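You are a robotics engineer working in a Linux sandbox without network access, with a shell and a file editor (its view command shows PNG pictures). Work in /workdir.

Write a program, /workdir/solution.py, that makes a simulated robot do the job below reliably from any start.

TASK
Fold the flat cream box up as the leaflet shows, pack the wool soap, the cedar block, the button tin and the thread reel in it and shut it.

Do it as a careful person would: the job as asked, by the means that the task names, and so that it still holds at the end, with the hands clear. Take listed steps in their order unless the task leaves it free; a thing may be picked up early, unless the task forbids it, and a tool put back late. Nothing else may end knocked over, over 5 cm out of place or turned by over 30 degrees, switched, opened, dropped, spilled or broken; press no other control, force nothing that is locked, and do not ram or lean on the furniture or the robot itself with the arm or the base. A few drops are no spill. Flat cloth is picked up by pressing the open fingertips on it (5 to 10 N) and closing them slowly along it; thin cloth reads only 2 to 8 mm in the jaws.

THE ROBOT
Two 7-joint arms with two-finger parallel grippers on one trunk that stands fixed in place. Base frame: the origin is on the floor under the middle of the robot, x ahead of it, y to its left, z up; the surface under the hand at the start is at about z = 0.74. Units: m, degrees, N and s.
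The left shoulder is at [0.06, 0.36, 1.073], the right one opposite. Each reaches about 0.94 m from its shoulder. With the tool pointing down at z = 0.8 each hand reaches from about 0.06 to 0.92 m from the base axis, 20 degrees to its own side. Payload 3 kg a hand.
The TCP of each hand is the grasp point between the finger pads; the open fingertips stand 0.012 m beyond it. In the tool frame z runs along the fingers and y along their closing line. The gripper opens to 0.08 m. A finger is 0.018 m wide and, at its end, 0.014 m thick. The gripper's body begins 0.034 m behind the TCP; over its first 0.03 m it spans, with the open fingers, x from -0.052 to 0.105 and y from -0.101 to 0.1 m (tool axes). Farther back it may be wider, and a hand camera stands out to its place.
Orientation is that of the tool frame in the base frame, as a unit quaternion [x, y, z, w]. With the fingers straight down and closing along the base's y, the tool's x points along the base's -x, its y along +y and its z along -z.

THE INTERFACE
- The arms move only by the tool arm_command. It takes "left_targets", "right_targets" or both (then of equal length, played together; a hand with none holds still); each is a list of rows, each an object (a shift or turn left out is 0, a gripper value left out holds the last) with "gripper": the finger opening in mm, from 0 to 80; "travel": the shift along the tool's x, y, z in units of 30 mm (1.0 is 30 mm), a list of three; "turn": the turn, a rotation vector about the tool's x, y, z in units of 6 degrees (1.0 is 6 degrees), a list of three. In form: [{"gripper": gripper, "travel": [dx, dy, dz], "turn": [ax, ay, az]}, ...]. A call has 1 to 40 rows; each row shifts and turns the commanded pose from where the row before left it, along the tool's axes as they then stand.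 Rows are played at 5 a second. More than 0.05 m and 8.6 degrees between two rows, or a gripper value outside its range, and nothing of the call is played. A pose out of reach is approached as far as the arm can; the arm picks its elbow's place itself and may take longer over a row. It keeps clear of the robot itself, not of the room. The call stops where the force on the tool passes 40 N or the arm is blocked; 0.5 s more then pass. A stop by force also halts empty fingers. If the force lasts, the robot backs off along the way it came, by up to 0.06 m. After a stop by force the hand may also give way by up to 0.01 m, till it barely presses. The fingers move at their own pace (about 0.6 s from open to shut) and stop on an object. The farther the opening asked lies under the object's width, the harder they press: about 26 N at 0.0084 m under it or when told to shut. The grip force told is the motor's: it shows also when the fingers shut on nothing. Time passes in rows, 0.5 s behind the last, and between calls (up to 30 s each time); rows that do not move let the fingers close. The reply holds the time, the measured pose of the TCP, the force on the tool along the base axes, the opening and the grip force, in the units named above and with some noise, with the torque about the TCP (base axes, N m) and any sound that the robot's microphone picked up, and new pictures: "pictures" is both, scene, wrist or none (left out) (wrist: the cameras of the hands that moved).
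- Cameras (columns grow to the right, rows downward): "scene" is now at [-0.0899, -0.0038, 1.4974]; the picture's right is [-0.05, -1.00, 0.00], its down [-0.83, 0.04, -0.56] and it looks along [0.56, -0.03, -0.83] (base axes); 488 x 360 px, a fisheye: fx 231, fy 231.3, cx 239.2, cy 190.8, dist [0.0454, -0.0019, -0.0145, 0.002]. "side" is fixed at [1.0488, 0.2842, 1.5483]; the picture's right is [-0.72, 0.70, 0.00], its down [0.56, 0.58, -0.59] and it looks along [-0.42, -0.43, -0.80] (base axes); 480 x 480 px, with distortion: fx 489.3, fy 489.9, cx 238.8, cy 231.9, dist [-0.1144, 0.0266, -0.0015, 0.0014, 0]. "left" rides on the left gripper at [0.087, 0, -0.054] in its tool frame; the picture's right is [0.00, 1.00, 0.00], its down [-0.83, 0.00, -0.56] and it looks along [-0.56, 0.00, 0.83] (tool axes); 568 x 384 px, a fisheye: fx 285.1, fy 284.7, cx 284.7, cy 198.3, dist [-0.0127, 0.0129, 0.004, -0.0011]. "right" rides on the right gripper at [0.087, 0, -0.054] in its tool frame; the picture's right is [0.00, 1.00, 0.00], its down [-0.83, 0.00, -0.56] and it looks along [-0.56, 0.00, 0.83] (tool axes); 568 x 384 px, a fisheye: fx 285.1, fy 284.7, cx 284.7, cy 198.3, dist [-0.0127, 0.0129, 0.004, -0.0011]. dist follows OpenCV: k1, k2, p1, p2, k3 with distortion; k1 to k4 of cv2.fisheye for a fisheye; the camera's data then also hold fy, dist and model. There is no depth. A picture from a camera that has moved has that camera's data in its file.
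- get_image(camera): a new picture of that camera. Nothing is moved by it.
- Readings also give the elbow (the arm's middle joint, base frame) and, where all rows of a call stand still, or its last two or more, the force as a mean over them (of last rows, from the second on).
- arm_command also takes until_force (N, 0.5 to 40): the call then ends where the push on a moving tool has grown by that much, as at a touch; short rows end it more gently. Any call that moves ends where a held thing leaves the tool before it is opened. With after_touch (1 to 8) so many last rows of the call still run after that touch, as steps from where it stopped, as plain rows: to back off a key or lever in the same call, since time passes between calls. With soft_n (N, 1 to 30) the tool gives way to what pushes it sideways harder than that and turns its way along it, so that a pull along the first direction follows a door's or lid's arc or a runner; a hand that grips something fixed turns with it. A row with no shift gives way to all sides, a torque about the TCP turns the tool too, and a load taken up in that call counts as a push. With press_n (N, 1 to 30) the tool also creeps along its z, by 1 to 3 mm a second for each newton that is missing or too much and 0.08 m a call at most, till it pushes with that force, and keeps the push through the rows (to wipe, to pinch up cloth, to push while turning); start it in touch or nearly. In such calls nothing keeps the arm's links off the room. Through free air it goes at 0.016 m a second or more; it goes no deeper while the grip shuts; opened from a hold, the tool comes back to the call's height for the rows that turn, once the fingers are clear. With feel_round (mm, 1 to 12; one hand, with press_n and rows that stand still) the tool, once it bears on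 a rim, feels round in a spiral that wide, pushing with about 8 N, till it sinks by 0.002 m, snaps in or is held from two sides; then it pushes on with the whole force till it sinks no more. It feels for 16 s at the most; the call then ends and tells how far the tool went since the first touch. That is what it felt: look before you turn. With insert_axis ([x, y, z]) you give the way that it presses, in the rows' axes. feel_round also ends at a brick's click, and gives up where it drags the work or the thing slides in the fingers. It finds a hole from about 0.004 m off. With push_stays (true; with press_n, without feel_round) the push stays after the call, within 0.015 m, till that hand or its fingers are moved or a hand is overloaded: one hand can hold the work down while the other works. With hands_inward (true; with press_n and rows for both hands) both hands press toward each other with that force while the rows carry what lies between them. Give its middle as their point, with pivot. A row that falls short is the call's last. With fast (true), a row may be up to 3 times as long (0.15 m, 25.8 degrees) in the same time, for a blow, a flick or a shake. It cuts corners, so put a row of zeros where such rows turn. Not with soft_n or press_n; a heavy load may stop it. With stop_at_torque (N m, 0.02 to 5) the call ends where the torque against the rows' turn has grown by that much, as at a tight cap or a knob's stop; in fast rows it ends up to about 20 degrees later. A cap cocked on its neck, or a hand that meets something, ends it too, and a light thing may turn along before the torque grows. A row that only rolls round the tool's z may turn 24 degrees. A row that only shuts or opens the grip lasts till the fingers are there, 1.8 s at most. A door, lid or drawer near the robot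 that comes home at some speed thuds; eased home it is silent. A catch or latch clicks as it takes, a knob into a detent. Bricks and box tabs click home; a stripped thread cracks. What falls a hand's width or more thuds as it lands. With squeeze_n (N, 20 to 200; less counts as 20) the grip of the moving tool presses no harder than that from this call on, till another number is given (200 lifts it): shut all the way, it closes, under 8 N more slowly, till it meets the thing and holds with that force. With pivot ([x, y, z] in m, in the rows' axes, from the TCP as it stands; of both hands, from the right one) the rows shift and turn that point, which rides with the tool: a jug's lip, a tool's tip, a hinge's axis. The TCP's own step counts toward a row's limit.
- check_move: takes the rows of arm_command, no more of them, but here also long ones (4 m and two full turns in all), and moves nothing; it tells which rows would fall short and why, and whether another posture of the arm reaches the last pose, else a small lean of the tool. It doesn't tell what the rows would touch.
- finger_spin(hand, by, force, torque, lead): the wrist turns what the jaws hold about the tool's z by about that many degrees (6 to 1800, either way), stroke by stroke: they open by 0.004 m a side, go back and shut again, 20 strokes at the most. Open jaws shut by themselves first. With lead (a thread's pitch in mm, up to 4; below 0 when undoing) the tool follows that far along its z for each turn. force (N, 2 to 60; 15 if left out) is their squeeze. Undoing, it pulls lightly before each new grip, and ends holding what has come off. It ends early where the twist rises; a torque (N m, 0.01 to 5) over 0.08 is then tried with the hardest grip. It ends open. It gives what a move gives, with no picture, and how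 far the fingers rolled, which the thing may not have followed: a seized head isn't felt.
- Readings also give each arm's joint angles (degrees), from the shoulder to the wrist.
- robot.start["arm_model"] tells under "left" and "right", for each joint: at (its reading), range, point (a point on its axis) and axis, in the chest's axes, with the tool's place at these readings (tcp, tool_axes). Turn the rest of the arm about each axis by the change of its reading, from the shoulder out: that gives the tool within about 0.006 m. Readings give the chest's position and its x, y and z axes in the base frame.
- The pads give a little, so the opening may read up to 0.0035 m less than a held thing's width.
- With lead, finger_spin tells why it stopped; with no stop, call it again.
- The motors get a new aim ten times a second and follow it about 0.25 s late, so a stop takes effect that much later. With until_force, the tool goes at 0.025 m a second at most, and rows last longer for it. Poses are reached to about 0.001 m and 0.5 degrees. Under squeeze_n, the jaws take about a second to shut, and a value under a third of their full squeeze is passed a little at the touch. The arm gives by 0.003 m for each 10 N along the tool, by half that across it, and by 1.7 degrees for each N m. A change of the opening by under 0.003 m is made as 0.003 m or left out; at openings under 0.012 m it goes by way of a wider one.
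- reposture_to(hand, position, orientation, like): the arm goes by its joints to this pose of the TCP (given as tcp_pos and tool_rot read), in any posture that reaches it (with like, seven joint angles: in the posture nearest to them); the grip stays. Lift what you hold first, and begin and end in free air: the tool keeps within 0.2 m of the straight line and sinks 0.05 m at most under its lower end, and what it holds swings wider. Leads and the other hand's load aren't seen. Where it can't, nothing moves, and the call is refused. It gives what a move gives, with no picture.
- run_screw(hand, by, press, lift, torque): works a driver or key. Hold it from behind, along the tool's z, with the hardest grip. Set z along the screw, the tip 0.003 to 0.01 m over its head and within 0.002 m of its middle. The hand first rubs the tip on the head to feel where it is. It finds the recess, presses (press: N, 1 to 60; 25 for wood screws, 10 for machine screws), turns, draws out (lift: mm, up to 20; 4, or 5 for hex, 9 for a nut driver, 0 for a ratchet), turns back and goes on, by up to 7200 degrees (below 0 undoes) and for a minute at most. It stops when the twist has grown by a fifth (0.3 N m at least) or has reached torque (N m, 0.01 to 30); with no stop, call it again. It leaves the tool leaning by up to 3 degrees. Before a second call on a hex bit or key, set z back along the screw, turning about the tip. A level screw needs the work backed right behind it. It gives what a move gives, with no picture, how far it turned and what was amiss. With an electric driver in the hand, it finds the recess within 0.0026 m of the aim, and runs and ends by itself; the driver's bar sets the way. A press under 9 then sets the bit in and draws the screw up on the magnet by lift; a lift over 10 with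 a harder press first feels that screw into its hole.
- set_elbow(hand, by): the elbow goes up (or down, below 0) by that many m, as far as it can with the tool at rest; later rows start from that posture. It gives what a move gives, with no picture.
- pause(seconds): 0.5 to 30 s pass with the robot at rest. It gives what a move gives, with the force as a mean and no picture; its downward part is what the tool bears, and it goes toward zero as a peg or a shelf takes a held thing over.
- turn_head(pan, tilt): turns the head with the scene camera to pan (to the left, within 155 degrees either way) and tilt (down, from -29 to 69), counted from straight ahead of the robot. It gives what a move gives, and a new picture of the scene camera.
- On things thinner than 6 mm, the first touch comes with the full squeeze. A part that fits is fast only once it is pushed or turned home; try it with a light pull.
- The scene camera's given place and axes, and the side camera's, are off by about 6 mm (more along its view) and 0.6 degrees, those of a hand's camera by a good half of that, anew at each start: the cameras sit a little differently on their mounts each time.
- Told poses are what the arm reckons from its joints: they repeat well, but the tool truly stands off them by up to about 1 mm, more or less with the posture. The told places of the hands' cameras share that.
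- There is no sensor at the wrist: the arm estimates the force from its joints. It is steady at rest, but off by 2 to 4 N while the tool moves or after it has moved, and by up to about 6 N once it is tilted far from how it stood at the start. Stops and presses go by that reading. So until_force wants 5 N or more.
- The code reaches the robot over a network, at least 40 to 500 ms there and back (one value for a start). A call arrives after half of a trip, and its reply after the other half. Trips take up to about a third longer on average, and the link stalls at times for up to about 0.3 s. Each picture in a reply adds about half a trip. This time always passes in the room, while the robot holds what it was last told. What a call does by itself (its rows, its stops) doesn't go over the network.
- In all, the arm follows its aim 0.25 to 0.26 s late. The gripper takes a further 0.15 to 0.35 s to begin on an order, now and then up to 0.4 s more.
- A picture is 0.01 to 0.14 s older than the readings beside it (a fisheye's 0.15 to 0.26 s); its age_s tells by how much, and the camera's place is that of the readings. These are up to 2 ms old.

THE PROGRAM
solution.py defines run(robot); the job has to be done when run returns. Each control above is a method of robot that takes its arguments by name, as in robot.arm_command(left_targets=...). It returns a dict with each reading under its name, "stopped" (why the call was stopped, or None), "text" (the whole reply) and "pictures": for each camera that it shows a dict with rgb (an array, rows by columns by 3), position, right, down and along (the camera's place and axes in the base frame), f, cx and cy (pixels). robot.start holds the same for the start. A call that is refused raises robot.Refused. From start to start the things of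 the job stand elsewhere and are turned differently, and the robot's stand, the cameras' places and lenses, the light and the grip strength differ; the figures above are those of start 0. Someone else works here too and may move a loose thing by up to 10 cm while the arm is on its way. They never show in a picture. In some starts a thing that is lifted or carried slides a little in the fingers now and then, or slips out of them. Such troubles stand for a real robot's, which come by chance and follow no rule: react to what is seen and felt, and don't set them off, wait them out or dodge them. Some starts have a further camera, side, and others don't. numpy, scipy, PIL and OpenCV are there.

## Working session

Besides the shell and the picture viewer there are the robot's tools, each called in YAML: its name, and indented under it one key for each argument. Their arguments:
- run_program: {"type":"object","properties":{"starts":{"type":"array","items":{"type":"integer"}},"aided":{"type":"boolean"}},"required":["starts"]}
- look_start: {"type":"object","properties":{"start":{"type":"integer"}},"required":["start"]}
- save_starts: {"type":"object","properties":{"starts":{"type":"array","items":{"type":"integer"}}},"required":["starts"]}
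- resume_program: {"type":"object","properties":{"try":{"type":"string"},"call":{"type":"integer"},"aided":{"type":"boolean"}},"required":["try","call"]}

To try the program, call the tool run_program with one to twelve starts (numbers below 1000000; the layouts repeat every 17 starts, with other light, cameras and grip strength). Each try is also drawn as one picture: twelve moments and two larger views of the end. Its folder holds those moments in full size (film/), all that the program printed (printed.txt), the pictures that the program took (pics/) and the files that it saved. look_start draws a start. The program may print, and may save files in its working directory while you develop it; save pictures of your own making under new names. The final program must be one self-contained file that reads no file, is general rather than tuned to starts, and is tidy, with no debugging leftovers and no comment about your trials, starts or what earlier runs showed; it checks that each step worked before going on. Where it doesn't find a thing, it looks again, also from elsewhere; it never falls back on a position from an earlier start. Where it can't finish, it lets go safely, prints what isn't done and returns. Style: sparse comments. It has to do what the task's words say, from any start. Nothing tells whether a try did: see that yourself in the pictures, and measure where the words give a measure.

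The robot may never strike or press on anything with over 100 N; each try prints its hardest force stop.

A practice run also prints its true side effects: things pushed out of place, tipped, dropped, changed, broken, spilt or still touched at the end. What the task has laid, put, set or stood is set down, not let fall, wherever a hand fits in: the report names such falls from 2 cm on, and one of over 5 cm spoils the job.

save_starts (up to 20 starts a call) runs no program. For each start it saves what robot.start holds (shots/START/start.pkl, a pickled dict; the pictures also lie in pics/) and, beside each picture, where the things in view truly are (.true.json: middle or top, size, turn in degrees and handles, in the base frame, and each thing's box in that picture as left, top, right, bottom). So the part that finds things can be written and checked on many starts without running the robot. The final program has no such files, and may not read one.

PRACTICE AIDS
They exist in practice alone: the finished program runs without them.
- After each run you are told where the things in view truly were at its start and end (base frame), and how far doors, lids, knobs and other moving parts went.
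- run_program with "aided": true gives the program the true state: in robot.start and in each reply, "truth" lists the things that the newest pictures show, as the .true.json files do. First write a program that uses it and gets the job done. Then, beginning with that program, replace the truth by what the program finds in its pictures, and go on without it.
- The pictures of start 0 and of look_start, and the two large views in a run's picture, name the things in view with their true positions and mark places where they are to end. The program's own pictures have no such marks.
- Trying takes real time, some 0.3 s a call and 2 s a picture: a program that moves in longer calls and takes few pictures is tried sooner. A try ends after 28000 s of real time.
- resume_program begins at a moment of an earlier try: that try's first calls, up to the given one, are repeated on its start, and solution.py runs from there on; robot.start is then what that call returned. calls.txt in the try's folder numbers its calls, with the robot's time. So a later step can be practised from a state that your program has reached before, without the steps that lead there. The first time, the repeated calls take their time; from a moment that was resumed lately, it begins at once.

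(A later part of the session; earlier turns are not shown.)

run_program:
  starts: [124,125,126,127,128,129,130,131,133,136,137,152]

```text
start 124: the program ran to its end; ended at 893 s after 537 calls; force stops 0; side effects: none; picture: runs/157_start124/film.png
truly, at the start (base frame, m): flat cream box middle [0.611, 0.008, 0.741], turned 154.0 degrees; wool soap middle [0.883, 0.084, 0.749], turned 78.0 degrees; flat cream box inside top [0.61, 0.006, 0.743], turned 154.0 degrees; cedar block middle [0.776, -0.058, 0.749], turned 86.0 degrees; button tin middle [0.377, -0.031, 0.749], turned -28.0 degrees; thread reel middle [0.403, 0.071, 0.75], turned -82.0 degrees; flat cream box lid flap middle [0.504, -0.211, 0.741], turned to 0.0 degrees (shut 90.0, open 0.0); flat cream box lid middle [0.537, -0.143, 0.741], turned to -0.0 degrees (shut 90.0, open 0.0); flat cream box left lid wing middle [0.618, -0.185, 0.741], turned to 0.0 degrees (shut 90.0, open 0.0); flat cream box right lid wing middle [0.454, -0.105, 0.741], turned to 0.0 degrees (shut 90.0, open 0.0); flat cream box back wall middle [0.573, -0.07, 0.741], turned to -0.0 degrees (shut 90.0, open 0.0); flat cream box left back ear middle [0.664, -0.113, 0.741], turned to 0.0 degrees (shut 90.0, open 0.0); flat cream box right front ear middle [0.558, 0.131, 0.741], turned to -0.0 degrees (shut 90.0, open 0.0); flat cream box right back ear middle [0.483, -0.025, 0.741], turned to 0.0 degrees (shut 90.0, open 0.0); box leaflet middle [0.647, -0.451, 0.873], turned -179.0 degrees; flat cream box right side middle [0.52, 0.052, 0.741], turned to 0.0 degrees (shut 90.0, open 0.0)
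truly, at the end (base frame, m): flat cream box middle [0.582, 0.055, 0.741], turned 179.0 degrees; wool soap middle [0.546, 0.062, 0.752], turned 179.0 degrees; flat cream box inside top [0.582, 0.053, 0.743], turned 179.0 degrees; cedar block middle [0.616, 0.065, 0.752], turned -180.0 degrees; button tin middle [0.612, 0.021, 0.752], turned -28.0 degrees; thread reel middle [0.55, 0.021, 0.753], turned -82.0 degrees; box leaflet middle [0.647, -0.451, 0.873], turned -179.0 degrees; flat cream box wall top middle [0.583, 0.118, 0.781], turned to 80.1 degrees (shut 90.0, open 0.0); flat cream box front wall middle [0.583, 0.121, 0.761], turned to 89.3 degrees (shut 90.0, open 0.0); flat cream box inner wall middle [0.583, 0.114, 0.762], turned to 98.7 degrees (shut 90.0, open 0.0); flat cream box left front ear middle [0.641, 0.117, 0.761], turned to 89.5 degrees (shut 90.0, open 0.0); flat cream box lid flap middle [0.583, 0.11, 0.762], turned to 84.7 degrees (shut 90.0, open 0.0); flat cream box right front ear middle [0.526, 0.119, 0.761], turned to 89.5 degrees (shut 90.0, open 0.0); flat cream box lid middle [0.582, 0.047, 0.779], turned to 94.7 degrees (shut 90.0, open 0.0)
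truly, parts that move: flat cream box lid flap turns from 90 (shut) to 0 (open) degrees: 0 at the start, 0 to 110.6 on the way, 84.7 at the end; flat cream box lid turns from 90 (shut) to 0 (open) degrees: -0 at the start, -0 to 94.7 on the way, 94.7 at the end; flat cream box left lid wing turns from 90 (shut) to 0 (open) degrees: 0 at the start, 0 to 163 on the way, 96.5 at the end; flat cream box right lid wing turns from 90 (shut) to 0 (open) degrees: 0 at the start, 0 to 158.3 on the way, 93.8 at the end; flat cream box back wall turns from 90 (shut) to 0 (open) degrees: -0 at the start, -0.1 to 90.7 on the way, 86.9 at the end; flat cream box left back ear turns from 90 (shut) to 0 (open) degrees: 0 at the start, -28.8 to 153.3 on the way, 89.2 at the end; flat cream box right front ear turns from 90 (shut) to 0 (open) degrees: -0 at the start, -46 to 158.4 on the way, 89.5 at the end; flat cream box right back ear turns from 90 (shut) to 0 (open) degrees: 0 at the start, -45.9 to 154.1 on the way, 89.2 at the end

start 125: the program ran to its end; ended at 900 s after 510 calls; force stops 0; side effects: none; picture: runs/157_start125/film.png
truly, at the start (base frame, m): flat cream box middle [0.642, 0.014, 0.741], turned 157.0 degrees; wool soap middle [0.834, 0.102, 0.749], turned 171.0 degrees; flat cream box inside top [0.641, 0.012, 0.743], turned 157.0 degrees; cedar block middle [0.825, -0.099, 0.749], turned 134.0 degrees; button tin middle [0.393, 0.032, 0.749], turned 109.0 degrees; thread reel middle [0.484, 0.082, 0.75], turned 93.0 degrees; flat cream box lid middle [0.577, -0.141, 0.741], turned to -0.0 degrees (shut 90.0, open 0.0); flat cream box lid flap middle [0.547, -0.211, 0.741], turned to 0.0 degrees (shut 90.0, open 0.0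); flat cream box left lid wing middle [0.66, -0.178, 0.741], turned to 0.0 degrees (shut 90.0, open 0.0); box leaflet middle [0.616, -0.431, 0.873], turned -165.0 degrees; flat cream box back wall middle [0.609, -0.066, 0.741], turned to -0.0 degrees (shut 90.0, open 0.0); flat cream box left back ear middle [0.702, -0.105, 0.741], turned to 0.0 degrees (shut 90.0, open 0.0); flat cream box right lid wing middle [0.492, -0.107, 0.741], turned to 0.0 degrees (shut 90.0, open 0.0); flat cream box right front ear middle [0.583, 0.133, 0.741], turned to -0.0 degrees (shut 90.0, open 0.0); flat cream box right back ear middle [0.516, -0.026, 0.741], turned to 0.0 degrees (shut 90.0, open 0.0); flat cream box left side middle [0.735, -0.026, 0.741], turned to 0.0 degrees (shut 90.0, open 0.0)
truly, at the end (base frame, m): flat cream box middle [0.581, 0.052, 0.741], turned 178.0 degrees; wool soap middle [0.545, 0.062, 0.752], turned 179.0 degrees; flat cream box inside top [0.581, 0.051, 0.743], turned 178.0 degrees; cedar block middle [0.618, 0.063, 0.752], turned 0.0 degrees; button tin middle [0.611, 0.019, 0.752], turned 108.0 degrees; thread reel middle [0.548, 0.018, 0.753], turned 93.0 degrees; box leaflet middle [0.616, -0.431, 0.873], turned -165.0 degrees; flat cream box wall top middle [0.583, 0.116, 0.781], turned to 80.5 degrees (shut 90.0, open 0.0); flat cream box front wall middle [0.583, 0.119, 0.761], turned to 89.3 degrees (shut 90.0, open 0.0); flat cream box inner wall middle [0.583, 0.112, 0.762], turned to 98.3 degrees (shut 90.0, open 0.0); flat cream box left front ear middle [0.641, 0.114, 0.761], turned to 89.5 degrees (shut 90.0, open 0.0); flat cream box lid flap middle [0.583, 0.108, 0.762], turned to 84.9 degrees (shut 90.0, open 0.0); flat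 cream box right front ear middle [0.526, 0.117, 0.76], turned to 89.5 degrees (shut 90.0, open 0.0); flat cream box lid middle [0.581, 0.045, 0.779], turned to 94.5 degrees (shut 90.0, open 0.0)
truly, parts that move: flat cream box lid turns from 90 (shut) to 0 (open) degrees: -0 at the start, -0 to 94.5 on the way, 94.5 at the end; flat cream box lid flap turns from 90 (shut) to 0 (open) degrees: 0 at the start, 0 to 108.7 on the way, 84.9 at the end; flat cream box left lid wing turns from 90 (shut) to 0 (open) degrees: 0 at the start, 0 to 160.1 on the way, 94.4 at the end; flat cream box back wall turns from 90 (shut) to 0 (open) degrees: -0 at the start, -0.1 to 90.7 on the way, 86.8 at the end; flat cream box left back ear turns from 90 (shut) to 0 (open) degrees: 0 at the start, -27.9 to 155.1 on the way, 89.3 at the end; flat cream box right lid wing turns from 90 (shut) to 0 (open) degrees: 0 at the start, 0 to 158.9 on the way, 93.9 at the end; flat cream box right front ear turns from 90 (shut) to 0 (open) degrees: -0 at the start, -55.1 to 158.4 on the way, 89.5 at the end; flat cream box right back ear turns from 90 (shut) to 0 (open) degrees: 0 at the start, -55 to 154.6 on the way, 89.3 at the end

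start 126: the program ran to its end; ended at 929 s after 564 calls; force stops 1, the hardest at 40 N; side effects: none; picture: runs/157_start126/film.png
truly, at the start (base frame, m): flat cream box middle [0.593, 0.107, 0.741], turned -180.0 degrees; wool soap middle [0.833, -0.011, 0.749], turned 116.0 degrees; flat cream box inside top [0.593, 0.105, 0.743], turned -180.0 degrees; cedar block middle [0.814, 0.106, 0.749], turned -40.0 degrees; button tin middle [0.41, 0.187, 0.749], turned -52.0 degrees; thread reel middle [0.399, -0.024, 0.75], turned 178.0 degrees; flat cream box lid flap middle [0.595, -0.137, 0.741], turned to 0.0 degrees (shut 90.0, open 0.0); flat cream box lid middle [0.594, -0.06, 0.741], turned to -0.0 degrees (shut 90.0, open 0.0); flat cream box left lid wing middle [0.685, -0.062, 0.741], turned to 0.0 degrees (shut 90.0, open 0.0); flat cream box inner wall middle [0.592, 0.239, 0.741], turned to -0.0 degrees (shut 90.0, open 0.0); flat cream box wall top middle [0.592, 0.216, 0.741], turned to -0.0 degrees (shut 90.0, open 0.0); flat cream box right lid wing middle [0.503, -0.063, 0.741], turned to 0.0 degrees (shut 90.0, open 0.0); flat cream box front wall middle [0.592, 0.193, 0.741], turned to -0.0 degrees (shut 90.0, open 0.0); box leaflet middle [0.584, -0.37, 0.873], turned -174.0 degrees; flat cream box back wall middle [0.593, 0.021, 0.741], turned to -0.0 degrees (shut 90.0, open 0.0); flat cream box left back ear middle [0.694, 0.022, 0.741], turned to 0.0 degrees (shut 90.0, open 0.0)
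truly, at the end (base frame, m): flat cream box middle [0.581, 0.119, 0.741], turned -178.0 degrees; wool soap middle [0.545, 0.126, 0.752], turned -178.0 degrees; flat cream box inside top [0.581, 0.117, 0.743], turned -178.0 degrees; cedar block middle [0.617, 0.129, 0.752], turned 2.0 degrees; button tin middle [0.614, 0.086, 0.752], turned -51.0 degrees; thread reel middle [0.55, 0.083, 0.753], turned 179.0 degrees; box leaflet middle [0.584, -0.37, 0.873], turned -174.0 degrees; flat cream box wall top middle [0.579, 0.182, 0.781], turned to 80.7 degrees (shut 90.0, open 0.0); flat cream box front wall middle [0.579, 0.186, 0.761], turned to 89.3 degrees (shut 90.0, open 0.0); flat cream box left front ear middle [0.637, 0.184, 0.761], turned to 89.5 degrees (shut 90.0, open 0.0); flat cream box inner wall middle [0.579, 0.178, 0.762], turned to 98.2 degrees (shut 90.0, open 0.0); flat cream box lid flap middle [0.579, 0.174, 0.762], turned to 84.7 degrees (shut 90.0, open 0.0); flat cream box right front ear middle [0.522, 0.18, 0.76], turned to 89.5 degrees (shut 90.0, open 0.0); flat cream box lid middle [0.581, 0.112, 0.779], turned to 94.6 degrees (shut 90.0, open 0.0); flat cream box left lid wing middle [0.656, 0.116, 0.764], turned to 97.0 degrees (shut 90.0, open 0.0); flat cream box left side middle [0.663, 0.121, 0.761], turned to 89.3 degrees (shut 90.0, open 0.0)
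truly, parts that move: flat cream box lid flap turns from 90 (shut) to 0 (open) degrees: 0 at the start, 0 to 104.9 on the way, 84.7 at the end; flat cream box lid turns from 90 (shut) to 0 (open) degrees: -0 at the start, -0 to 94.6 on the way, 94.6 at the end; flat cream box left lid wing turns from 90 (shut) to 0 (open) degrees: 0 at the start, 0 to 164.5 on the way, 97 at the end; flat cream box inner wall turns from 90 (shut) to 0 (open) degrees: -0 at the start, -0 to 102.8 on the way, 98.2 at the end; flat cream box wall top turns from 90 (shut) to 0 (open) degrees: -0 at the start, -0 to 98.8 on the way, 80.7 at the end; flat cream box right lid wing turns from 90 (shut) to 0 (open) degrees: 0 at the start, 0 to 161.3 on the way, 95.4 at the end; flat cream box front wall turns from 90 (shut) to 0 (open) degrees: -0 at the start, -0 to 90.8 on the way, 89.3 at the end; flat cream box back wall turns from 90 (shut) to 0 (open) degrees: -0 at the start, -0.1 to 90.7 on the way, 86.9 at the end
folding the right wing: stopped in row 9 (right hand): the force on the tool passed its limit at 40 N (the readings are from after the stop); the commanded pose is now the measured one
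wool soap: stopped in row 4 (left hand): the held thing left the tool; the commanded pose is now the measured one

start 127: the program ran to its end; ended at 1016 s after 517 calls; force stops 0; side effects: none; picture: runs/157_start127/film.png
truly, at the start (base frame, m): flat cream box middle [0.553, 0.043, 0.741], turned -178.0 degrees; wool soap middle [0.828, -0.059, 0.749], turned -1.0 degrees; flat cream box inside top [0.553, 0.041, 0.743], turned -178.0 degrees; cedar block middle [0.793, -0.144, 0.749], turned 5.0 degrees; button tin middle [0.335, 0.14, 0.749], turned 158.0 degrees; thread reel middle [0.363, -0.063, 0.75], turned -16.0 degrees; flat cream box inner wall middle [0.547, 0.175, 0.741], turned to 0.0 degrees (shut 90.0, open 0.0); flat cream box wall top middle [0.548, 0.152, 0.741], turned to -0.0 degrees (shut 90.0, open 0.0); flat cream box right front ear middle [0.448, 0.126, 0.741], turned to -0.0 degrees (shut 90.0, open 0.0); flat cream box front wall middle [0.549, 0.129, 0.741], turned to -0.0 degrees (shut 90.0, open 0.0); flat cream box right side middle [0.452, 0.039, 0.741], turned to 0.0 degrees (shut 90.0, open 0.0); flat cream box left front ear middle [0.65, 0.134, 0.741], turned to -0.0 degrees (shut 90.0, open 0.0); box leaflet middle [0.549, -0.414, 0.873], turned -173.0 degrees; flat cream box left side middle [0.654, 0.047, 0.741], turned to 0.0 degrees (shut 90.0, open 0.0); flat cream box right back ear middle [0.455, -0.047, 0.741], turned to 0.0 degrees (shut 90.0, open 0.0); flat cream box back wall middle [0.556, -0.043, 0.741], turned to -0.0 degrees (shut 90.0, open 0.0)
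truly, at the end (base frame, m): flat cream box middle [0.574, 0.073, 0.741], turned -179.0 degrees; wool soap middle [0.537, 0.081, 0.752], turned 1.0 degrees; flat cream box inside top [0.574, 0.071, 0.743], turned -179.0 degrees; cedar block middle [0.609, 0.085, 0.752], turned 1.0 degrees; button tin middle [0.605, 0.04, 0.752], turned 158.0 degrees; thread reel middle [0.542, 0.038, 0.753], turned -15.0 degrees; box leaflet middle [0.549, -0.414, 0.873], turned -173.0 degrees; flat cream box wall top middle [0.573, 0.137, 0.781], turned to 80.1 degrees (shut 90.0, open 0.0); flat cream box front wall middle [0.573, 0.14, 0.761], turned to 89.3 degrees (shut 90.0, open 0.0); flat cream box left front ear middle [0.63, 0.137, 0.761], turned to 89.5 degrees (shut 90.0, open 0.0); flat cream box inner wall middle [0.573, 0.133, 0.762], turned to 98.7 degrees (shut 90.0, open 0.0); flat cream box lid flap middle [0.573, 0.128, 0.762], turned to 84.8 degrees (shut 90.0, open 0.0); flat cream box right front ear middle [0.516, 0.136, 0.76], turned to 89.5 degrees (shut 90.0, open 0.0); flat cream box lid middle [0.574, 0.066, 0.779], turned to 94.6 degrees (shut 90.0, open 0.0); flat cream box left lid wing middle [0.649, 0.069, 0.765], turned to 95.1 degrees (shut 90.0, open 0.0); flat cream box left side middle [0.655, 0.074, 0.761], turned to 89.3 degrees (shut 90.0, open 0.0)
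truly, parts that move: flat cream box inner wall turns from 90 (shut) to 0 (open) degrees: 0 at the start, 0 to 109.7 on the way, 98.7 at the end; flat cream box wall top turns from 90 (shut) to 0 (open) degrees: -0 at the start, -0 to 99 on the way, 80.1 at the end; flat cream box right front ear turns from 90 (shut) to 0 (open) degrees: -0 at the start, -58.8 to 156.4 on the way, 89.5 at the end; flat cream box front wall turns from 90 (shut) to 0 (open) degrees: -0 at the start, -0 to 90.8 on the way, 89.3 at the end; flat cream box right side turns from 90 (shut) to 0 (open) degrees: 0 at the start, 0 to 154.4 on the way, 91.7 at the end; flat cream box left front ear turns from 90 (shut) to 0 (open) degrees: -0 at the start, -27.9 to 158.4 on the way, 89.5 at the end; flat cream box left side turns from 90 (shut) to 0 (open) degrees: 0 at the start, 0 to 146.4 on the way, 89.3 at the end; flat cream box right back ear turns from 90 (shut) to 0 (open) degrees: 0 at the start, -58.7 to 155.3 on the way, 89.4 at the end

start 128: the program ran to its end; ended at 955 s after 513 calls; force stops 0; side effects: none; picture: runs/157_start128/film.png
truly, at the start (base frame, m): flat cream box middle [0.631, -0.127, 0.741], turned 159.0 degrees; wool soap middle [0.77, -0.28, 0.749], turned 99.0 degrees; flat cream box inside top [0.631, -0.128, 0.743], turned 159.0 degrees; cedar block middle [0.855, -0.137, 0.749], turned 16.0 degrees; button tin middle [0.407, -0.063, 0.749], turned 78.0 degrees; thread reel middle [0.393, -0.203, 0.75], turned 90.0 degrees; box leaflet middle [0.619, -0.488, 0.873], turned -172.0 degrees; flat cream box inner wall middle [0.678, -0.003, 0.741], turned to 0.0 degrees (shut 90.0, open 0.0); flat cream box wall top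 middle [0.67, -0.024, 0.741], turned to -0.0 degrees (shut 90.0, open 0.0); flat cream box right front ear middle [0.568, -0.009, 0.741], turned to -0.0 degrees (shut 90.0, open 0.0); flat cream box lid flap middle [0.545, -0.355, 0.741], turned to 0.0 degrees (shut 90.0, open 0.0); flat cream box front wall middle [0.662, -0.046, 0.741], turned to -0.0 degrees (shut 90.0, open 0.0); flat cream box right lid wing middle [0.486, -0.253, 0.741], turned to 0.0 degrees (shut 90.0, open 0.0); flat cream box lid middle [0.572, -0.283, 0.741], turned to -0.0 degrees (shut 90.0, open 0.0); flat cream box left front ear middle [0.757, -0.081, 0.741], turned to -0.0 degrees (shut 90.0, open 0.0); flat cream box right side middle [0.537, -0.091, 0.741], turned to 0.0 degrees (shut 90.0, open 0.0)
truly, at the end (base frame, m): flat cream box middle [0.583, 0.013, 0.741], turned 178.0 degrees; wool soap middle [0.547, 0.022, 0.752], turned 179.0 degrees; flat cream box inside top [0.583, 0.012, 0.743], turned 178.0 degrees; cedar block middle [0.619, 0.023, 0.752], turned -1.0 degrees; button tin middle [0.615, -0.022, 0.752], turned 77.0 degrees; thread reel middle [0.551, -0.022, 0.753], turned 119.0 degrees; box leaflet middle [0.619, -0.488, 0.873], turned -172.0 degrees; flat cream box wall top middle [0.585, 0.077, 0.781], turned to 80.8 degrees (shut 90.0, open 0.0); flat cream box front wall middle [0.585, 0.08, 0.761], turned to 89.3 degrees (shut 90.0, open 0.0); flat cream box inner wall middle [0.585, 0.073, 0.762], turned to 98.0 degrees (shut 90.0, open 0.0); flat cream box left front ear middle [0.642, 0.075, 0.761], turned to 89.5 degrees (shut 90.0, open 0.0); flat cream box lid flap middle [0.585, 0.069, 0.761], turned to 84.5 degrees (shut 90.0, open 0.0); flat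 cream box right front ear middle [0.528, 0.078, 0.761], turned to 89.5 degrees (shut 90.0, open 0.0); flat cream box back wall middle [0.581, -0.054, 0.761], turned to 86.9 degrees (shut 90.0, open 0.0)
truly, parts that move: flat cream box inner wall turns from 90 (shut) to 0 (open) degrees: 0 at the start, 0 to 107.9 on the way, 98 at the end; flat cream box wall top turns from 90 (shut) to 0 (open) degrees: -0 at the start, -0.2 to 98.8 on the way, 80.8 at the end; flat cream box right front ear turns from 90 (shut) to 0 (open) degrees: -0 at the start, -54 to 156.5 on the way, 89.5 at the end; flat cream box lid flap turns from 90 (shut) to 0 (open) degrees: 0 at the start, 0 to 111.8 on the way, 84.5 at the end; flat cream box front wall turns from 90 (shut) to 0 (open) degrees: -0 at the start, -0 to 90.8 on the way, 89.3 at the end; flat cream box right lid wing turns from 90 (shut) to 0 (open) degrees: 0 at the start, 0 to 160 on the way, 94.9 at the end; flat cream box lid turns from 90 (shut) to 0 (open) degrees: -0 at the start, -0 to 94.9 on the way, 94.9 at the end; flat cream box left front ear turns from 90 (shut) to 0 (open) degrees: -0 at the start, -27.9 to 157.1 on the way, 89.5 at the end

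start 129: the program ran to its end; ended at 929 s after 530 calls; force stops 0; side effects: none; picture: runs/157_start129/film.png
truly, at the start (base frame, m): flat cream box middle [0.627, -0.09, 0.741], turned 164.0 degrees; wool soap middle [0.857, -0.115, 0.749], turned 164.0 degrees; flat cream box inside top [0.626, -0.092, 0.743], turned 164.0 degrees; cedar block middle [0.802, 0.028, 0.749], turned 41.0 degrees; button tin middle [0.401, -0.046, 0.749], turned 71.0 degrees; thread reel middle [0.447, -0.124, 0.75], turned -50.0 degrees; flat cream box lid flap middle [0.56, -0.325, 0.741], turned to 0.0 degrees (shut 90.0, open 0.0); flat cream box lid middle [0.581, -0.251, 0.741], turned to -0.0 degrees (shut 90.0, open 0.0); flat cream box left lid wing middle [0.668, -0.278, 0.741], turned to 0.0 degrees (shut 90.0, open 0.0); flat cream box right lid wing middle [0.492, -0.228, 0.741], turned to 0.0 degrees (shut 90.0, open 0.0); flat cream box back wall middle [0.603, -0.173, 0.741], turned to -0.0 degrees (shut 90.0, open 0.0); box leaflet middle [0.654, -0.546, 0.873], turned -171.0 degrees; flat cream box left back ear middle [0.7, -0.2, 0.741], turned to 0.0 degrees (shut 90.0, open 0.0); flat cream box right back ear middle [0.506, -0.145, 0.741], turned to 0.0 degrees (shut 90.0, open 0.0); flat cream box left side middle [0.724, -0.118, 0.741], turned to 0.0 degrees (shut 90.0, open 0.0); flat cream box right side middle [0.529, -0.062, 0.741], turned to 0.0 degrees (shut 90.0, open 0.0)
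truly, at the end (base frame, m): flat cream box middle [0.582, 0.014, 0.741], turned 179.0 degrees; wool soap middle [0.545, 0.022, 0.752], turned 179.0 degrees; flat cream box inside top [0.582, 0.012, 0.743], turned 179.0 degrees; cedar block middle [0.619, 0.023, 0.752], turned -1.0 degrees; button tin middle [0.612, -0.02, 0.752], turned 70.0 degrees; thread reel middle [0.548, -0.02, 0.753], turned 8.0 degrees; box leaflet middle [0.654, -0.546, 0.873], turned -171.0 degrees; flat cream box wall top middle [0.583, 0.077, 0.781], turned to 81.3 degrees (shut 90.0, open 0.0); flat cream box front wall middle [0.583, 0.081, 0.761], turned to 89.3 degrees (shut 90.0, open 0.0); flat cream box inner wall middle [0.583, 0.074, 0.762], turned to 97.5 degrees (shut 90.0, open 0.0); flat cream box left front ear middle [0.641, 0.076, 0.761], turned to 89.5 degrees (shut 90.0, open 0.0); flat cream box lid flap middle [0.583, 0.069, 0.762], turned to 84.9 degrees (shut 90.0, open 0.0); flat cream box right front ear middle [0.526, 0.079, 0.761], turned to 89.5 degrees (shut 90.0, open 0.0)
truly, parts that move: flat cream box lid flap turns from 90 (shut) to 0 (open) degrees: 0 at the start, 0 to 106.8 on the way, 84.9 at the end; flat cream box lid turns from 90 (shut) to 0 (open) degrees: -0 at the start, -0 to 94.5 on the way, 94.5 at the end; flat cream box left lid wing turns from 90 (shut) to 0 (open) degrees: 0 at the start, 0 to 162.9 on the way, 96.2 at the end; flat cream box right lid wing turns from 90 (shut) to 0 (open) degrees: 0 at the start, 0 to 160.4 on the way, 94.8 at the end; flat cream box back wall turns from 90 (shut) to 0 (open) degrees: -0 at the start, -0.1 to 90.7 on the way, 86.8 at the end; flat cream box left back ear turns from 90 (shut) to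 0 (open) degrees: 0 at the start, -27.9 to 152.5 on the way, 89.2 at the end; flat cream box right back ear turns from 90 (shut) to 0 (open) degrees: 0 at the start, -39.8 to 155.4 on the way, 89.2 at the end; flat cream box left side turns from 90 (shut) to 0 (open) degrees: 0 at the start, 0 to 146.3 on the way, 89.3 at the end

start 130: the program ran to its end; ended at 1093 s after 520 calls; force stops 0; side effects: none; picture: runs/157_start130/film.png
truly, at the start (base frame, m): flat cream box middle [0.568, -0.014, 0.741], turned -156.0 degrees; wool soap middle [0.827, -0.049, 0.749], turned -120.0 degrees; flat cream box inside top [0.569, -0.016, 0.743], turned -156.0 degrees; cedar block middle [0.77, 0.067, 0.749], turned -134.0 degrees; button tin middle [0.406, -0.09, 0.749], turned -109.0 degrees; thread reel middle [0.355, -0.213, 0.75], turned -114.0 degrees; box leaflet middle [0.56, -0.425, 0.873], turned 179.0 degrees; flat cream box inner wall middle [0.515, 0.106, 0.741], turned to 0.0 degrees (shut 90.0, open 0.0); flat cream box right lid wing middle [0.552, -0.207, 0.741], turned to 0.0 degrees (shut 90.0, open 0.0); flat cream box wall top middle [0.524, 0.086, 0.741], turned to -0.0 degrees (shut 90.0, open 0.0); flat cream box front wall middle [0.534, 0.065, 0.741], turned to -0.0 degrees (shut 90.0, open 0.0); flat cream box right back ear middle [0.51, -0.133, 0.741], turned to 0.0 degrees (shut 90.0, open 0.0); flat cream box left front ear middle [0.626, 0.106, 0.741], turned to -0.0 degrees (shut 90.0, open 0.0); flat cream box right front ear middle [0.441, 0.025, 0.741], turned to -0.0 degrees (shut 90.0, open 0.0); flat cream box lid flap middle [0.666, -0.238, 0.741], turned to 0.0 degrees (shut 90.0, open 0.0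); flat cream box lid middle [0.635, -0.168, 0.741], turned to -0.0 degrees (shut 90.0, open 0.0)
truly, at the end (base frame, m): flat cream box middle [0.573, 0.063, 0.741], turned -177.0 degrees; wool soap middle [0.536, 0.069, 0.752], turned -177.0 degrees; flat cream box inside top [0.573, 0.061, 0.743], turned -177.0 degrees; cedar block middle [0.61, 0.075, 0.752], turned -177.0 degrees; button tin middle [0.605, 0.031, 0.752], turned -106.0 degrees; thread reel middle [0.542, 0.026, 0.753], turned -112.0 degrees; box leaflet middle [0.56, -0.425, 0.873], turned 179.0 degrees; flat cream box wall top middle [0.57, 0.126, 0.781], turned to 80.6 degrees (shut 90.0, open 0.0); flat cream box left front ear middle [0.627, 0.129, 0.761], turned to 89.5 degrees (shut 90.0, open 0.0); flat cream box front wall middle [0.569, 0.129, 0.761], turned to 89.3 degrees (shut 90.0, open 0.0); flat cream box inner wall middle [0.57, 0.122, 0.762], turned to 98.2 degrees (shut 90.0, open 0.0); flat cream box lid flap middle [0.57, 0.118, 0.762], turned to 84.8 degrees (shut 90.0, open 0.0); flat cream box right front ear middle [0.512, 0.123, 0.761], turned to 89.5 degrees (shut 90.0, open 0.0); flat cream box lid middle [0.573, 0.056, 0.779], turned to 94.6 degrees (shut 90.0, open 0.0); flat cream box left side middle [0.654, 0.067, 0.761], turned to 89.3 degrees (shut 90.0, open 0.0); flat cream box left lid wing middle [0.649, 0.062, 0.765], turned to 95.4 degrees (shut 90.0, open 0.0)
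truly, parts that move: flat cream box inner wall turns from 90 (shut) to 0 (open) degrees: 0 at the start, 0 to 108.6 on the way, 98.2 at the end; flat cream box right lid wing turns from 90 (shut) to 0 (open) degrees: 0 at the start, 0 to 157.9 on the way, 93.5 at the end; flat cream box wall top turns from 90 (shut) to 0 (open) degrees: -0 at the start, -0 to 98.5 on the way, 80.6 at the end; flat cream box front wall turns from 90 (shut) to 0 (open) degrees: -0 at the start, -0 to 90.7 on the way, 89.3 at the end; flat cream box right back ear turns from 90 (shut) to 0 (open) degrees: 0 at the start, -47.7 to 154.7 on the way, 89.3 at the end; flat cream box left front ear turns from 90 (shut) to 0 (open) degrees: -0 at the start, -27.9 to 159.5 on the way, 89.5 at the end; flat cream box right front ear turns from 90 (shut) to 0 (open) degrees: -0 at the start, -47.8 to 156.4 on the way, 89.5 at the end; flat cream box lid flap turns from 90 (shut) to 0 (open) degrees: 0 at the start, 0 to 109.3 on the way, 84.8 at the end

start 131: the program ran to its end; ended at 926 s after 528 calls; force stops 0; side effects: none; picture: runs/157_start131/film.png
truly, at the start (base frame, m): flat cream box middle [0.56, -0.05, 0.741], turned -178.0 degrees; wool soap middle [0.867, -0.113, 0.749], turned -159.0 degrees; flat cream box inside top [0.56, -0.051, 0.743], turned -178.0 degrees; cedar block middle [0.793, -0.148, 0.749], turned 89.0 degrees; button tin middle [0.405, -0.161, 0.749], turned -135.0 degrees; thread reel middle [0.41, -0.265, 0.75], turned 53.0 degrees; flat cream box right lid wing middle [0.476, -0.223, 0.741], turned to 0.0 degrees (shut 90.0, open 0.0); flat cream box right front ear middle [0.455, 0.034, 0.741], turned to -0.0 degrees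 (shut 90.0, open 0.0); flat cream box lid flap middle [0.57, -0.293, 0.741], turned to 0.0 degrees (shut 90.0, open 0.0); flat cream box wall top middle [0.555, 0.06, 0.741], turned to -0.0 degrees (shut 90.0, open 0.0); flat cream box front wall middle [0.556, 0.037, 0.741], turned to -0.0 degrees (shut 90.0, open 0.0); flat cream box inner wall middle [0.554, 0.082, 0.741], turned to 0.0 degrees (shut 90.0, open 0.0); flat cream box right side middle [0.459, -0.054, 0.741], turned to 0.0 degrees (shut 90.0, open 0.0); flat cream box lid middle [0.567, -0.217, 0.741], turned to -0.0 degrees (shut 90.0, open 0.0); flat cream box right back ear middle [0.463, -0.139, 0.741], turned to 0.0 degrees (shut 90.0, open 0.0); box leaflet middle [0.627, -0.543, 0.873], turned 177.0 degrees
truly, at the end (base frame, m): flat cream box middle [0.577, 0.013, 0.741], turned -180.0 degrees; wool soap middle [0.539, 0.021, 0.752], turned -180.0 degrees; flat cream box inside top [0.577, 0.012, 0.743], turned -180.0 degrees; cedar block middle [0.614, 0.026, 0.752], turned 1.0 degrees; button tin middle [0.607, -0.021, 0.752], turned -135.0 degrees; thread reel middle [0.544, -0.023, 0.753], turned -37.0 degrees; box leaflet middle [0.627, -0.543, 0.873], turned 177.0 degrees; flat cream box wall top middle [0.576, 0.077, 0.781], turned to 81.0 degrees (shut 90.0, open 0.0); flat cream box front wall middle [0.576, 0.08, 0.761], turned to 89.3 degrees (shut 90.0, open 0.0); flat cream box left front ear middle [0.634, 0.077, 0.761], turned to 89.5 degrees (shut 90.0, open 0.0); flat cream box inner wall middle [0.576, 0.073, 0.762], turned to 97.8 degrees (shut 90.0, open 0.0); flat cream box lid flap middle [0.576, 0.069, 0.763], turned to 85.3 degrees (shut 90.0, open 0.0); flat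 cream box right front ear middle [0.519, 0.077, 0.761], turned to 89.5 degrees (shut 90.0, open 0.0); flat cream box back wall middle [0.577, -0.054, 0.761], turned to 86.8 degrees (shut 90.0, open 0.0)
truly, parts that move: flat cream box right lid wing turns from 90 (shut) to 0 (open) degrees: 0 at the start, 0 to 158 on the way, 93.5 at the end; flat cream box right front ear turns from 90 (shut) to 0 (open) degrees: -0 at the start, -44.3 to 158.5 on the way, 89.5 at the end; flat cream box lid flap turns from 90 (shut) to 0 (open) degrees: 0 at the start, 0 to 110.3 on the way, 85.3 at the end; flat cream box wall top turns from 90 (shut) to 0 (open) degrees: -0 at the start, -0.5 to 98.6 on the way, 81 at the end; flat cream box front wall turns from 90 (shut) to 0 (open) degrees: -0 at the start, -0 to 90.8 on the way, 89.3 at the end; flat cream box inner wall turns from 90 (shut) to 0 (open) degrees: 0 at the start, -0.1 to 103.1 on the way, 97.8 at the end; flat cream box right side turns from 90 (shut) to 0 (open) degrees: 0 at the start, 0 to 150.3 on the way, 89.3 at the end; flat cream box lid turns from 90 (shut) to 0 (open) degrees: -0 at the start, -0 to 94 on the way, 94 at the end

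start 133: the program ran to its end; ended at 877 s after 536 calls; force stops 0; side effects: none; picture: runs/157_start133/film.png
truly, at the start (base frame, m): flat cream box middle [0.585, -0.102, 0.741], turned 166.0 degrees; wool soap middle [0.8, -0.014, 0.749], turned -3.0 degrees; flat cream box inside top [0.584, -0.104, 0.743], turned 166.0 degrees; cedar block middle [0.749, -0.266, 0.749], turned -28.0 degrees; button tin middle [0.431, -0.004, 0.749], turned 24.0 degrees; thread reel middle [0.396, -0.222, 0.75], turned -8.0 degrees; box leaflet middle [0.59, -0.488, 0.873], turned 173.0 degrees; flat cream box right front ear middle [0.507, 0.006, 0.741], turned to -0.0 degrees (shut 90.0, open 0.0); flat cream box lid flap middle [0.527, -0.339, 0.741], turned to 0.0 degrees (shut 90.0, open 0.0); flat cream box lid middle [0.545, -0.265, 0.741], turned to -0.0 degrees (shut 90.0, open 0.0); flat cream box inner wall middle [0.616, 0.026, 0.741], turned to 0.0 degrees (shut 90.0, open 0.0); flat cream box wall top middle [0.611, 0.004, 0.741], turned to -0.0 degrees (shut 90.0, open 0.0); flat cream box right side middle [0.487, -0.078, 0.741], turned to 0.0 degrees (shut 90.0, open 0.0); flat cream box front wall middle [0.605, -0.018, 0.741], turned to -0.0 degrees (shut 90.0, open 0.0); flat cream box left lid wing middle [0.634, -0.289, 0.741], turned to 0.0 degrees (shut 90.0, open 0.0); flat cream box right lid wing middle [0.456, -0.246, 0.741], turned to 0.0 degrees (shut 90.0, open 0.0)
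truly, at the end (base frame, m): flat cream box middle [0.579, 0.011, 0.741], turned 179.0 degrees; wool soap middle [0.544, 0.02, 0.752], turned 0.0 degrees; flat cream box inside top [0.579, 0.009, 0.743], turned 179.0 degrees; cedar block middle [0.614, 0.021, 0.752], turned -1.0 degrees; button tin middle [0.609, -0.024, 0.752], turned 23.0 degrees; thread reel middle [0.546, -0.024, 0.753], turned 21.0 degrees; box leaflet middle [0.59, -0.488, 0.873], turned 173.0 degrees; flat cream box wall top middle [0.58, 0.074, 0.781], turned to 80.8 degrees (shut 90.0, open 0.0); flat cream box front wall middle [0.58, 0.078, 0.761], turned to 89.3 degrees (shut 90.0, open 0.0); flat cream box inner wall middle [0.58, 0.071, 0.762], turned to 98.0 degrees (shut 90.0, open 0.0); flat cream box left front ear middle [0.638, 0.073, 0.761], turned to 89.5 degrees (shut 90.0, open 0.0); flat cream box lid flap middle [0.58, 0.066, 0.764], turned to 85.5 degrees (shut 90.0, open 0.0); flat cream box right front ear middle [0.523, 0.075, 0.761], turned to 89.5 degrees (shut 90.0, open 0.0); flat cream box back wall middle [0.578, -0.057, 0.761], turned to 86.8 degrees (shut 90.0, open 0.0)
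truly, parts that move: flat cream box right front ear turns from 90 (shut) to 0 (open) degrees: -0 at the start, -49.4 to 158.5 on the way, 89.5 at the end; flat cream box lid flap turns from 90 (shut) to 0 (open) degrees: 0 at the start, 0 to 108.3 on the way, 85.5 at the end; flat cream box lid turns from 90 (shut) to 0 (open) degrees: -0 at the start, -0.1 to 93.8 on the way, 93.8 at the end; flat cream box inner wall turns from 90 (shut) to 0 (open) degrees: 0 at the start, -0.5 to 108.8 on the way, 98 at the end; flat cream box wall top turns from 90 (shut) to 0 (open) degrees: -0 at the start, -0.9 to 98.5 on the way, 80.8 at the end; flat cream box right side turns from 90 (shut) to 0 (open) degrees: 0 at the start, 0 to 151.7 on the way, 90 at the end; flat cream box front wall turns from 90 (shut) to 0 (open) degrees: -0 at the start, -0 to 90.7 on the way, 89.3 at the end; flat cream box left lid wing turns from 90 (shut) to 0 (open) degrees: 0 at the start, 0 to 160.9 on the way, 95 at the end

start 136: the program ran to its end; ended at 892 s after 538 calls; force stops 0; side effects: none; picture: runs/157_start136/film.png
truly, at the start (base frame, m): flat cream box middle [0.593, -0.021, 0.741], turned -175.0 degrees; wool soap middle [0.826, 0.025, 0.749], turned -48.0 degrees; flat cream box inside top [0.593, -0.022, 0.743], turned -175.0 degrees; cedar block middle [0.783, -0.215, 0.749], turned -140.0 degrees; button tin middle [0.395, -0.03, 0.749], turned 49.0 degrees; thread reel middle [0.446, -0.148, 0.75], turned 32.0 degrees; flat cream box inner wall middle [0.581, 0.11, 0.741], turned to 0.0 degrees (shut 90.0, open 0.0); flat cream box left front ear middle [0.686, 0.075, 0.741], turned to -0.0 degrees (shut 90.0, open 0.0);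 flat cream box wall top middle [0.583, 0.088, 0.741], turned to -0.0 degrees (shut 90.0, open 0.0); box leaflet middle [0.661, -0.431, 0.873], turned -180.0 degrees; flat cream box front wall middle [0.585, 0.065, 0.741], turned to -0.0 degrees (shut 90.0, open 0.0); flat cream box lid flap middle [0.615, -0.264, 0.741], turned to 0.0 degrees (shut 90.0, open 0.0); flat cream box left side middle [0.694, -0.012, 0.741], turned to 0.0 degrees (shut 90.0, open 0.0); flat cream box right front ear middle [0.485, 0.057, 0.741], turned to -0.0 degrees (shut 90.0, open 0.0); flat cream box lid middle [0.608, -0.187, 0.741], turned to -0.0 degrees (shut 90.0, open 0.0); flat cream box right lid wing middle [0.518, -0.198, 0.741], turned to 0.0 degrees (shut 90.0, open 0.0)
truly, at the end (base frame, m): flat cream box middle [0.58, 0.063, 0.741], turned -180.0 degrees; wool soap middle [0.544, 0.07, 0.752], turned 1.0 degrees; flat cream box inside top [0.58, 0.061, 0.743], turned -180.0 degrees; cedar block middle [0.616, 0.073, 0.752], turned -180.0 degrees; button tin middle [0.611, 0.027, 0.752], turned 49.0 degrees; thread reel middle [0.547, 0.026, 0.753], turned -58.0 degrees; box leaflet middle [0.661, -0.431, 0.873], turned -180.0 degrees; flat cream box wall top middle [0.58, 0.126, 0.781], turned to 80.3 degrees (shut 90.0, open 0.0); flat cream box front wall middle [0.58, 0.129, 0.761], turned to 89.3 degrees (shut 90.0, open 0.0); flat cream box inner wall middle [0.58, 0.122, 0.762], turned to 98.5 degrees (shut 90.0, open 0.0); flat cream box left front ear middle [0.638, 0.126, 0.761], turned to 89.5 degrees (shut 90.0, open 0.0); flat cream box lid flap middle [0.58, 0.118, 0.762], turned to 84.8 degrees (shut 90.0, open 0.0); flat cream box right front ear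 middle [0.523, 0.126, 0.76], turned to 89.5 degrees (shut 90.0, open 0.0); flat cream box lid middle [0.58, 0.055, 0.779], turned to 94.5 degrees (shut 90.0, open 0.0); flat cream box left lid wing middle [0.656, 0.058, 0.765], turned to 94.2 degrees (shut 90.0, open 0.0); flat cream box left side middle [0.662, 0.063, 0.761], turned to 89.3 degrees (shut 90.0, open 0.0)
truly, parts that move: flat cream box inner wall turns from 90 (shut) to 0 (open) degrees: 0 at the start, -0.4 to 101.6 on the way, 98.5 at the end; flat cream box left front ear turns from 90 (shut) to 0 (open) degrees: -0 at the start, -27.9 to 158.7 on the way, 89.5 at the end; flat cream box wall top turns from 90 (shut) to 0 (open) degrees: -0 at the start, -0.7 to 98.7 on the way, 80.3 at the end; flat cream box front wall turns from 90 (shut) to 0 (open) degrees: -0 at the start, -0 to 90.8 on the way, 89.3 at the end; flat cream box lid flap turns from 90 (shut) to 0 (open) degrees: 0 at the start, 0 to 112.1 on the way, 84.8 at the end; flat cream box left side turns from 90 (shut) to 0 (open) degrees: 0 at the start, 0 to 146.4 on the way, 89.3 at the end; flat cream box right front ear turns from 90 (shut) to 0 (open) degrees: -0 at the start, -56.6 to 158.6 on the way, 89.5 at the end; flat cream box lid turns from 90 (shut) to 0 (open) degrees: -0 at the start, -0 to 94.5 on the way, 94.5 at the end

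start 137: the program ran to its end; ended at 1109 s after 620 calls; force stops 0; side effects: none; picture: runs/157_start137/film.png
truly, at the start (base frame, m): flat cream box middle [0.626, -0.014, 0.741], turned -172.0 degrees; wool soap middle [0.839, -0.043, 0.749], turned 42.0 degrees; flat cream box inside top [0.627, -0.015, 0.743], turned -172.0 degrees; cedar block middle [0.793, 0.032, 0.749], turned -13.0 degrees; button tin middle [0.42, 0.098, 0.749], turned 77.0 degrees; thread reel middle [0.426, -0.133, 0.75], turned 128.0 degrees; box leaflet middle [0.614, -0.45, 0.873], turned -171.0 degrees; flat cream box right lid wing middle [0.559, -0.194, 0.741], turned to 0.0 degrees (shut 90.0, open 0.0); flat cream box inner wall middle [0.609, 0.117, 0.741], turned to 0.0 degrees (shut 90.0, open 0.0); flat cream box lid flap middle [0.659, -0.255, 0.741], turned to 0.0 degrees (shut 90.0, open 0.0); flat cream box wall top middle [0.612, 0.094, 0.741], turned to -0.0 degrees (shut 90.0, open 0.0); flat cream box lid middle [0.649, -0.18, 0.741], turned to -0.0 degrees (shut 90.0, open 0.0); flat cream box right back ear middle [0.538, -0.112, 0.741], turned to 0.0 degrees (shut 90.0, open 0.0); flat cream box front wall middle [0.615, 0.072, 0.741], turned to -0.0 degrees (shut 90.0, open 0.0); flat cream box left front ear middle [0.715, 0.087, 0.741], turned to -0.0 degrees (shut 90.0, open 0.0); flat cream box back wall middle [0.638, -0.099, 0.741], turned to -0.0 degrees (shut 90.0, open 0.0)
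truly, at the end (base frame, m): flat cream box middle [0.601, 0.053, 0.741], turned -180.0 degrees; wool soap middle [0.565, 0.06, 0.752], turned 0.0 degrees; flat cream box inside top [0.601, 0.051, 0.743], turned -180.0 degrees; cedar block middle [0.635, 0.063, 0.752], turned 1.0 degrees; button tin middle [0.632, 0.02, 0.752], turned 77.0 degrees; thread reel middle [0.569, 0.018, 0.753], turned 48.0 degrees; box leaflet middle [0.614, -0.45, 0.873], turned -171.0 degrees; flat cream box wall top middle [0.6, 0.116, 0.781], turned to 80.5 degrees (shut 90.0, open 0.0); flat cream box front wall middle [0.6, 0.119, 0.761], turned to 89.3 degrees (shut 90.0, open 0.0); flat cream box inner wall middle [0.601, 0.112, 0.762], turned to 98.3 degrees (shut 90.0, open 0.0); flat cream box lid flap middle [0.601, 0.108, 0.765], turned to 85.7 degrees (shut 90.0, open 0.0); flat cream box left front ear middle [0.658, 0.116, 0.761], turned to 89.5 degrees (shut 90.0, open 0.0); flat cream box right front ear middle [0.543, 0.116, 0.761], turned to 89.5 degrees (shut 90.0, open 0.0); flat cream box lid middle [0.601, 0.045, 0.78], turned to 93.5 degrees (shut 90.0, open 0.0)
truly, parts that move: flat cream box right lid wing turns from 90 (shut) to 0 (open) degrees: 0 at the start, 0 to 158.3 on the way, 93.8 at the end; flat cream box inner wall turns from 90 (shut) to 0 (open) degrees: 0 at the start, 0 to 108.2 on the way, 98.3 at the end; flat cream box lid flap turns from 90 (shut) to 0 (open) degrees: 0 at the start, 0 to 112.8 on the way, 85.7 at the end; flat cream box wall top turns from 90 (shut) to 0 (open) degrees: -0 at the start, -0 to 98.5 on the way, 80.5 at the end; flat cream box lid turns from 90 (shut) to 0 (open) degrees: -0 at the start, -0 to 93.5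 on the way, 93.5 at the end; flat cream box right back ear turns from 90 (shut) to 0 (open) degrees: 0 at the start, -51.5 to 153.6 on the way, 89.3 at the end; flat cream box front wall turns from 90 (shut) to 0 (open) degrees: -0 at the start, -0 to 90.7 on the way, 89.3 at the end; flat cream box left front ear turns from 90 (shut) to 0 (open) degrees: -0 at the start, -28 to 157.5 on the way, 89.5 at the end
wool soap: nothing in the fingers
thread reel: stopped in row 14 (left hand): the held thing left the tool; the commanded pose is now the measured one

start 152: the program ran to its end; ended at 1015 s after 561 calls; force stops 1, the hardest at 40 N; side effects: none; picture: runs/157_start152/film.png
truly, at the start (base frame, m): flat cream box middle [0.567, 0.008, 0.741], turned -179.0 degrees; wool soap middle [0.74, 0.134, 0.749], turned 75.0 degrees; flat cream box inside top [0.567, 0.006, 0.743], turned -179.0 degrees; cedar block middle [0.742, -0.042, 0.749], turned -28.0 degrees; button tin middle [0.409, 0.18, 0.749], turned 114.0 degrees; thread reel middle [0.373, -0.077, 0.75], turned -69.0 degrees; box leaflet middle [0.586, -0.394, 0.873], turned 169.0 degrees; flat cream box lid middle [0.571, -0.159, 0.741], turned to -0.0 degrees (shut 90.0, open 0.0); flat cream box lid flap middle [0.573, -0.236, 0.741], turned to 0.0 degrees (shut 90.0, open 0.0); flat cream box left lid wing middle [0.662, -0.16, 0.741], turned to 0.0 degrees (shut 90.0, open 0.0); flat cream box right lid wing middle [0.48, -0.164, 0.741], turned to 0.0 degrees (shut 90.0, open 0.0); flat cream box back wall middle [0.569, -0.079, 0.741], turned to -0.0 degrees (shut 90.0, open 0.0); flat cream box left back ear middle [0.67, -0.075, 0.741], turned to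 0.0 degrees (shut 90.0, open 0.0); flat cream box right back ear middle [0.468, -0.08, 0.741], turned to 0.0 degrees (shut 90.0, open 0.0); flat cream box inner wall middle [0.564, 0.139, 0.741], turned to 0.0 degrees (shut 90.0, open 0.0); flat cream box wall top middle [0.565, 0.117, 0.741], turned to -0.0 degrees (shut 90.0, open 0.0)
truly, at the end (base frame, m): flat cream box middle [0.577, 0.125, 0.741], turned -176.0 degrees; wool soap middle [0.541, 0.13, 0.752], turned 4.0 degrees; flat cream box inside top [0.578, 0.123, 0.743], turned -176.0 degrees; cedar block middle [0.613, 0.138, 0.752], turned 4.0 degrees; button tin middle [0.611, 0.093, 0.752], turned 88.0 degrees; thread reel middle [0.548, 0.087, 0.753], turned -65.0 degrees; box leaflet middle [0.586, -0.394, 0.873], turned 169.0 degrees; flat cream box wall top middle [0.573, 0.188, 0.781], turned to 80.2 degrees (shut 90.0, open 0.0); flat cream box front wall middle [0.573, 0.191, 0.761], turned to 89.3 degrees (shut 90.0, open 0.0); flat cream box left front ear middle [0.631, 0.192, 0.761], turned to 89.5 degrees (shut 90.0, open 0.0); flat cream box inner wall middle [0.573, 0.184, 0.762], turned to 98.6 degrees (shut 90.0, open 0.0); flat cream box lid flap middle [0.574, 0.18, 0.76], turned to 84.1 degrees (shut 90.0, open 0.0); flat cream box right front ear middle [0.516, 0.184, 0.761], turned to 89.5 degrees (shut 90.0, open 0.0); flat cream box lid middle [0.578, 0.118, 0.778], turned to 95.3 degrees (shut 90.0, open 0.0); flat cream box left side middle [0.659, 0.13, 0.761], turned to 89.5 degrees (shut 90.0, open 0.0); flat cream box left lid wing middle [0.653, 0.125, 0.764], turned to 95.3 degrees (shut 90.0, open 0.0)
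truly, parts that move: flat cream box lid turns from 90 (shut) to 0 (open) degrees: -0 at the start, -0 to 95.3 on the way, 95.3 at the end; flat cream box lid flap turns from 90 (shut) to 0 (open) degrees: 0 at the start, 0 to 107.3 on the way, 84.1 at the end; flat cream box left lid wing turns from 90 (shut) to 0 (open) degrees: 0 at the start, 0 to 161.7 on the way, 95.3 at the end; flat cream box right lid wing turns from 90 (shut) to 0 (open) degrees: 0 at the start, 0 to 159.4 on the way, 94.1 at the end; flat cream box back wall turns from 90 (shut) to 0 (open) degrees: -0 at the start, -0.1 to 90.7 on the way, 86.9 at the end; flat cream box left back ear turns from 90 (shut) to 0 (open) degrees: 0 at the start, -29.7 to 154.1 on the way, 89.3 at the end; flat cream box right back ear turns from 90 (shut) to 0 (open) degrees: 0 at the start, -52.3 to 154.9 on the way, 89.3 at the end; flat cream box inner wall turns from 90 (shut) to 0 (open) degrees: 0 at the start, 0 to 107.8 on the way, 98.6 at the end
folding the right wing: stopped in row 10 (right hand): the force on the tool passed its limit at 40 N (the readings are from after the stop); the commanded pose is now the measured one
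```

```bash
cd /workdir && cmp solution.py new/final_v4.py && echo same && wc -l solution.py && ls runs | tail -15 && grep -n "open(\|imwrite\|pickle\|truth\|np.save\|np.load" solution.py | head
```

```text
same
1997 solution.py
154_start135
155_start135
156_start135
157_start124
157_start125
157_start126
157_start127
157_start128
157_start129
157_start130
157_start131
157_start133
157_start136
157_start137
157_start152
```

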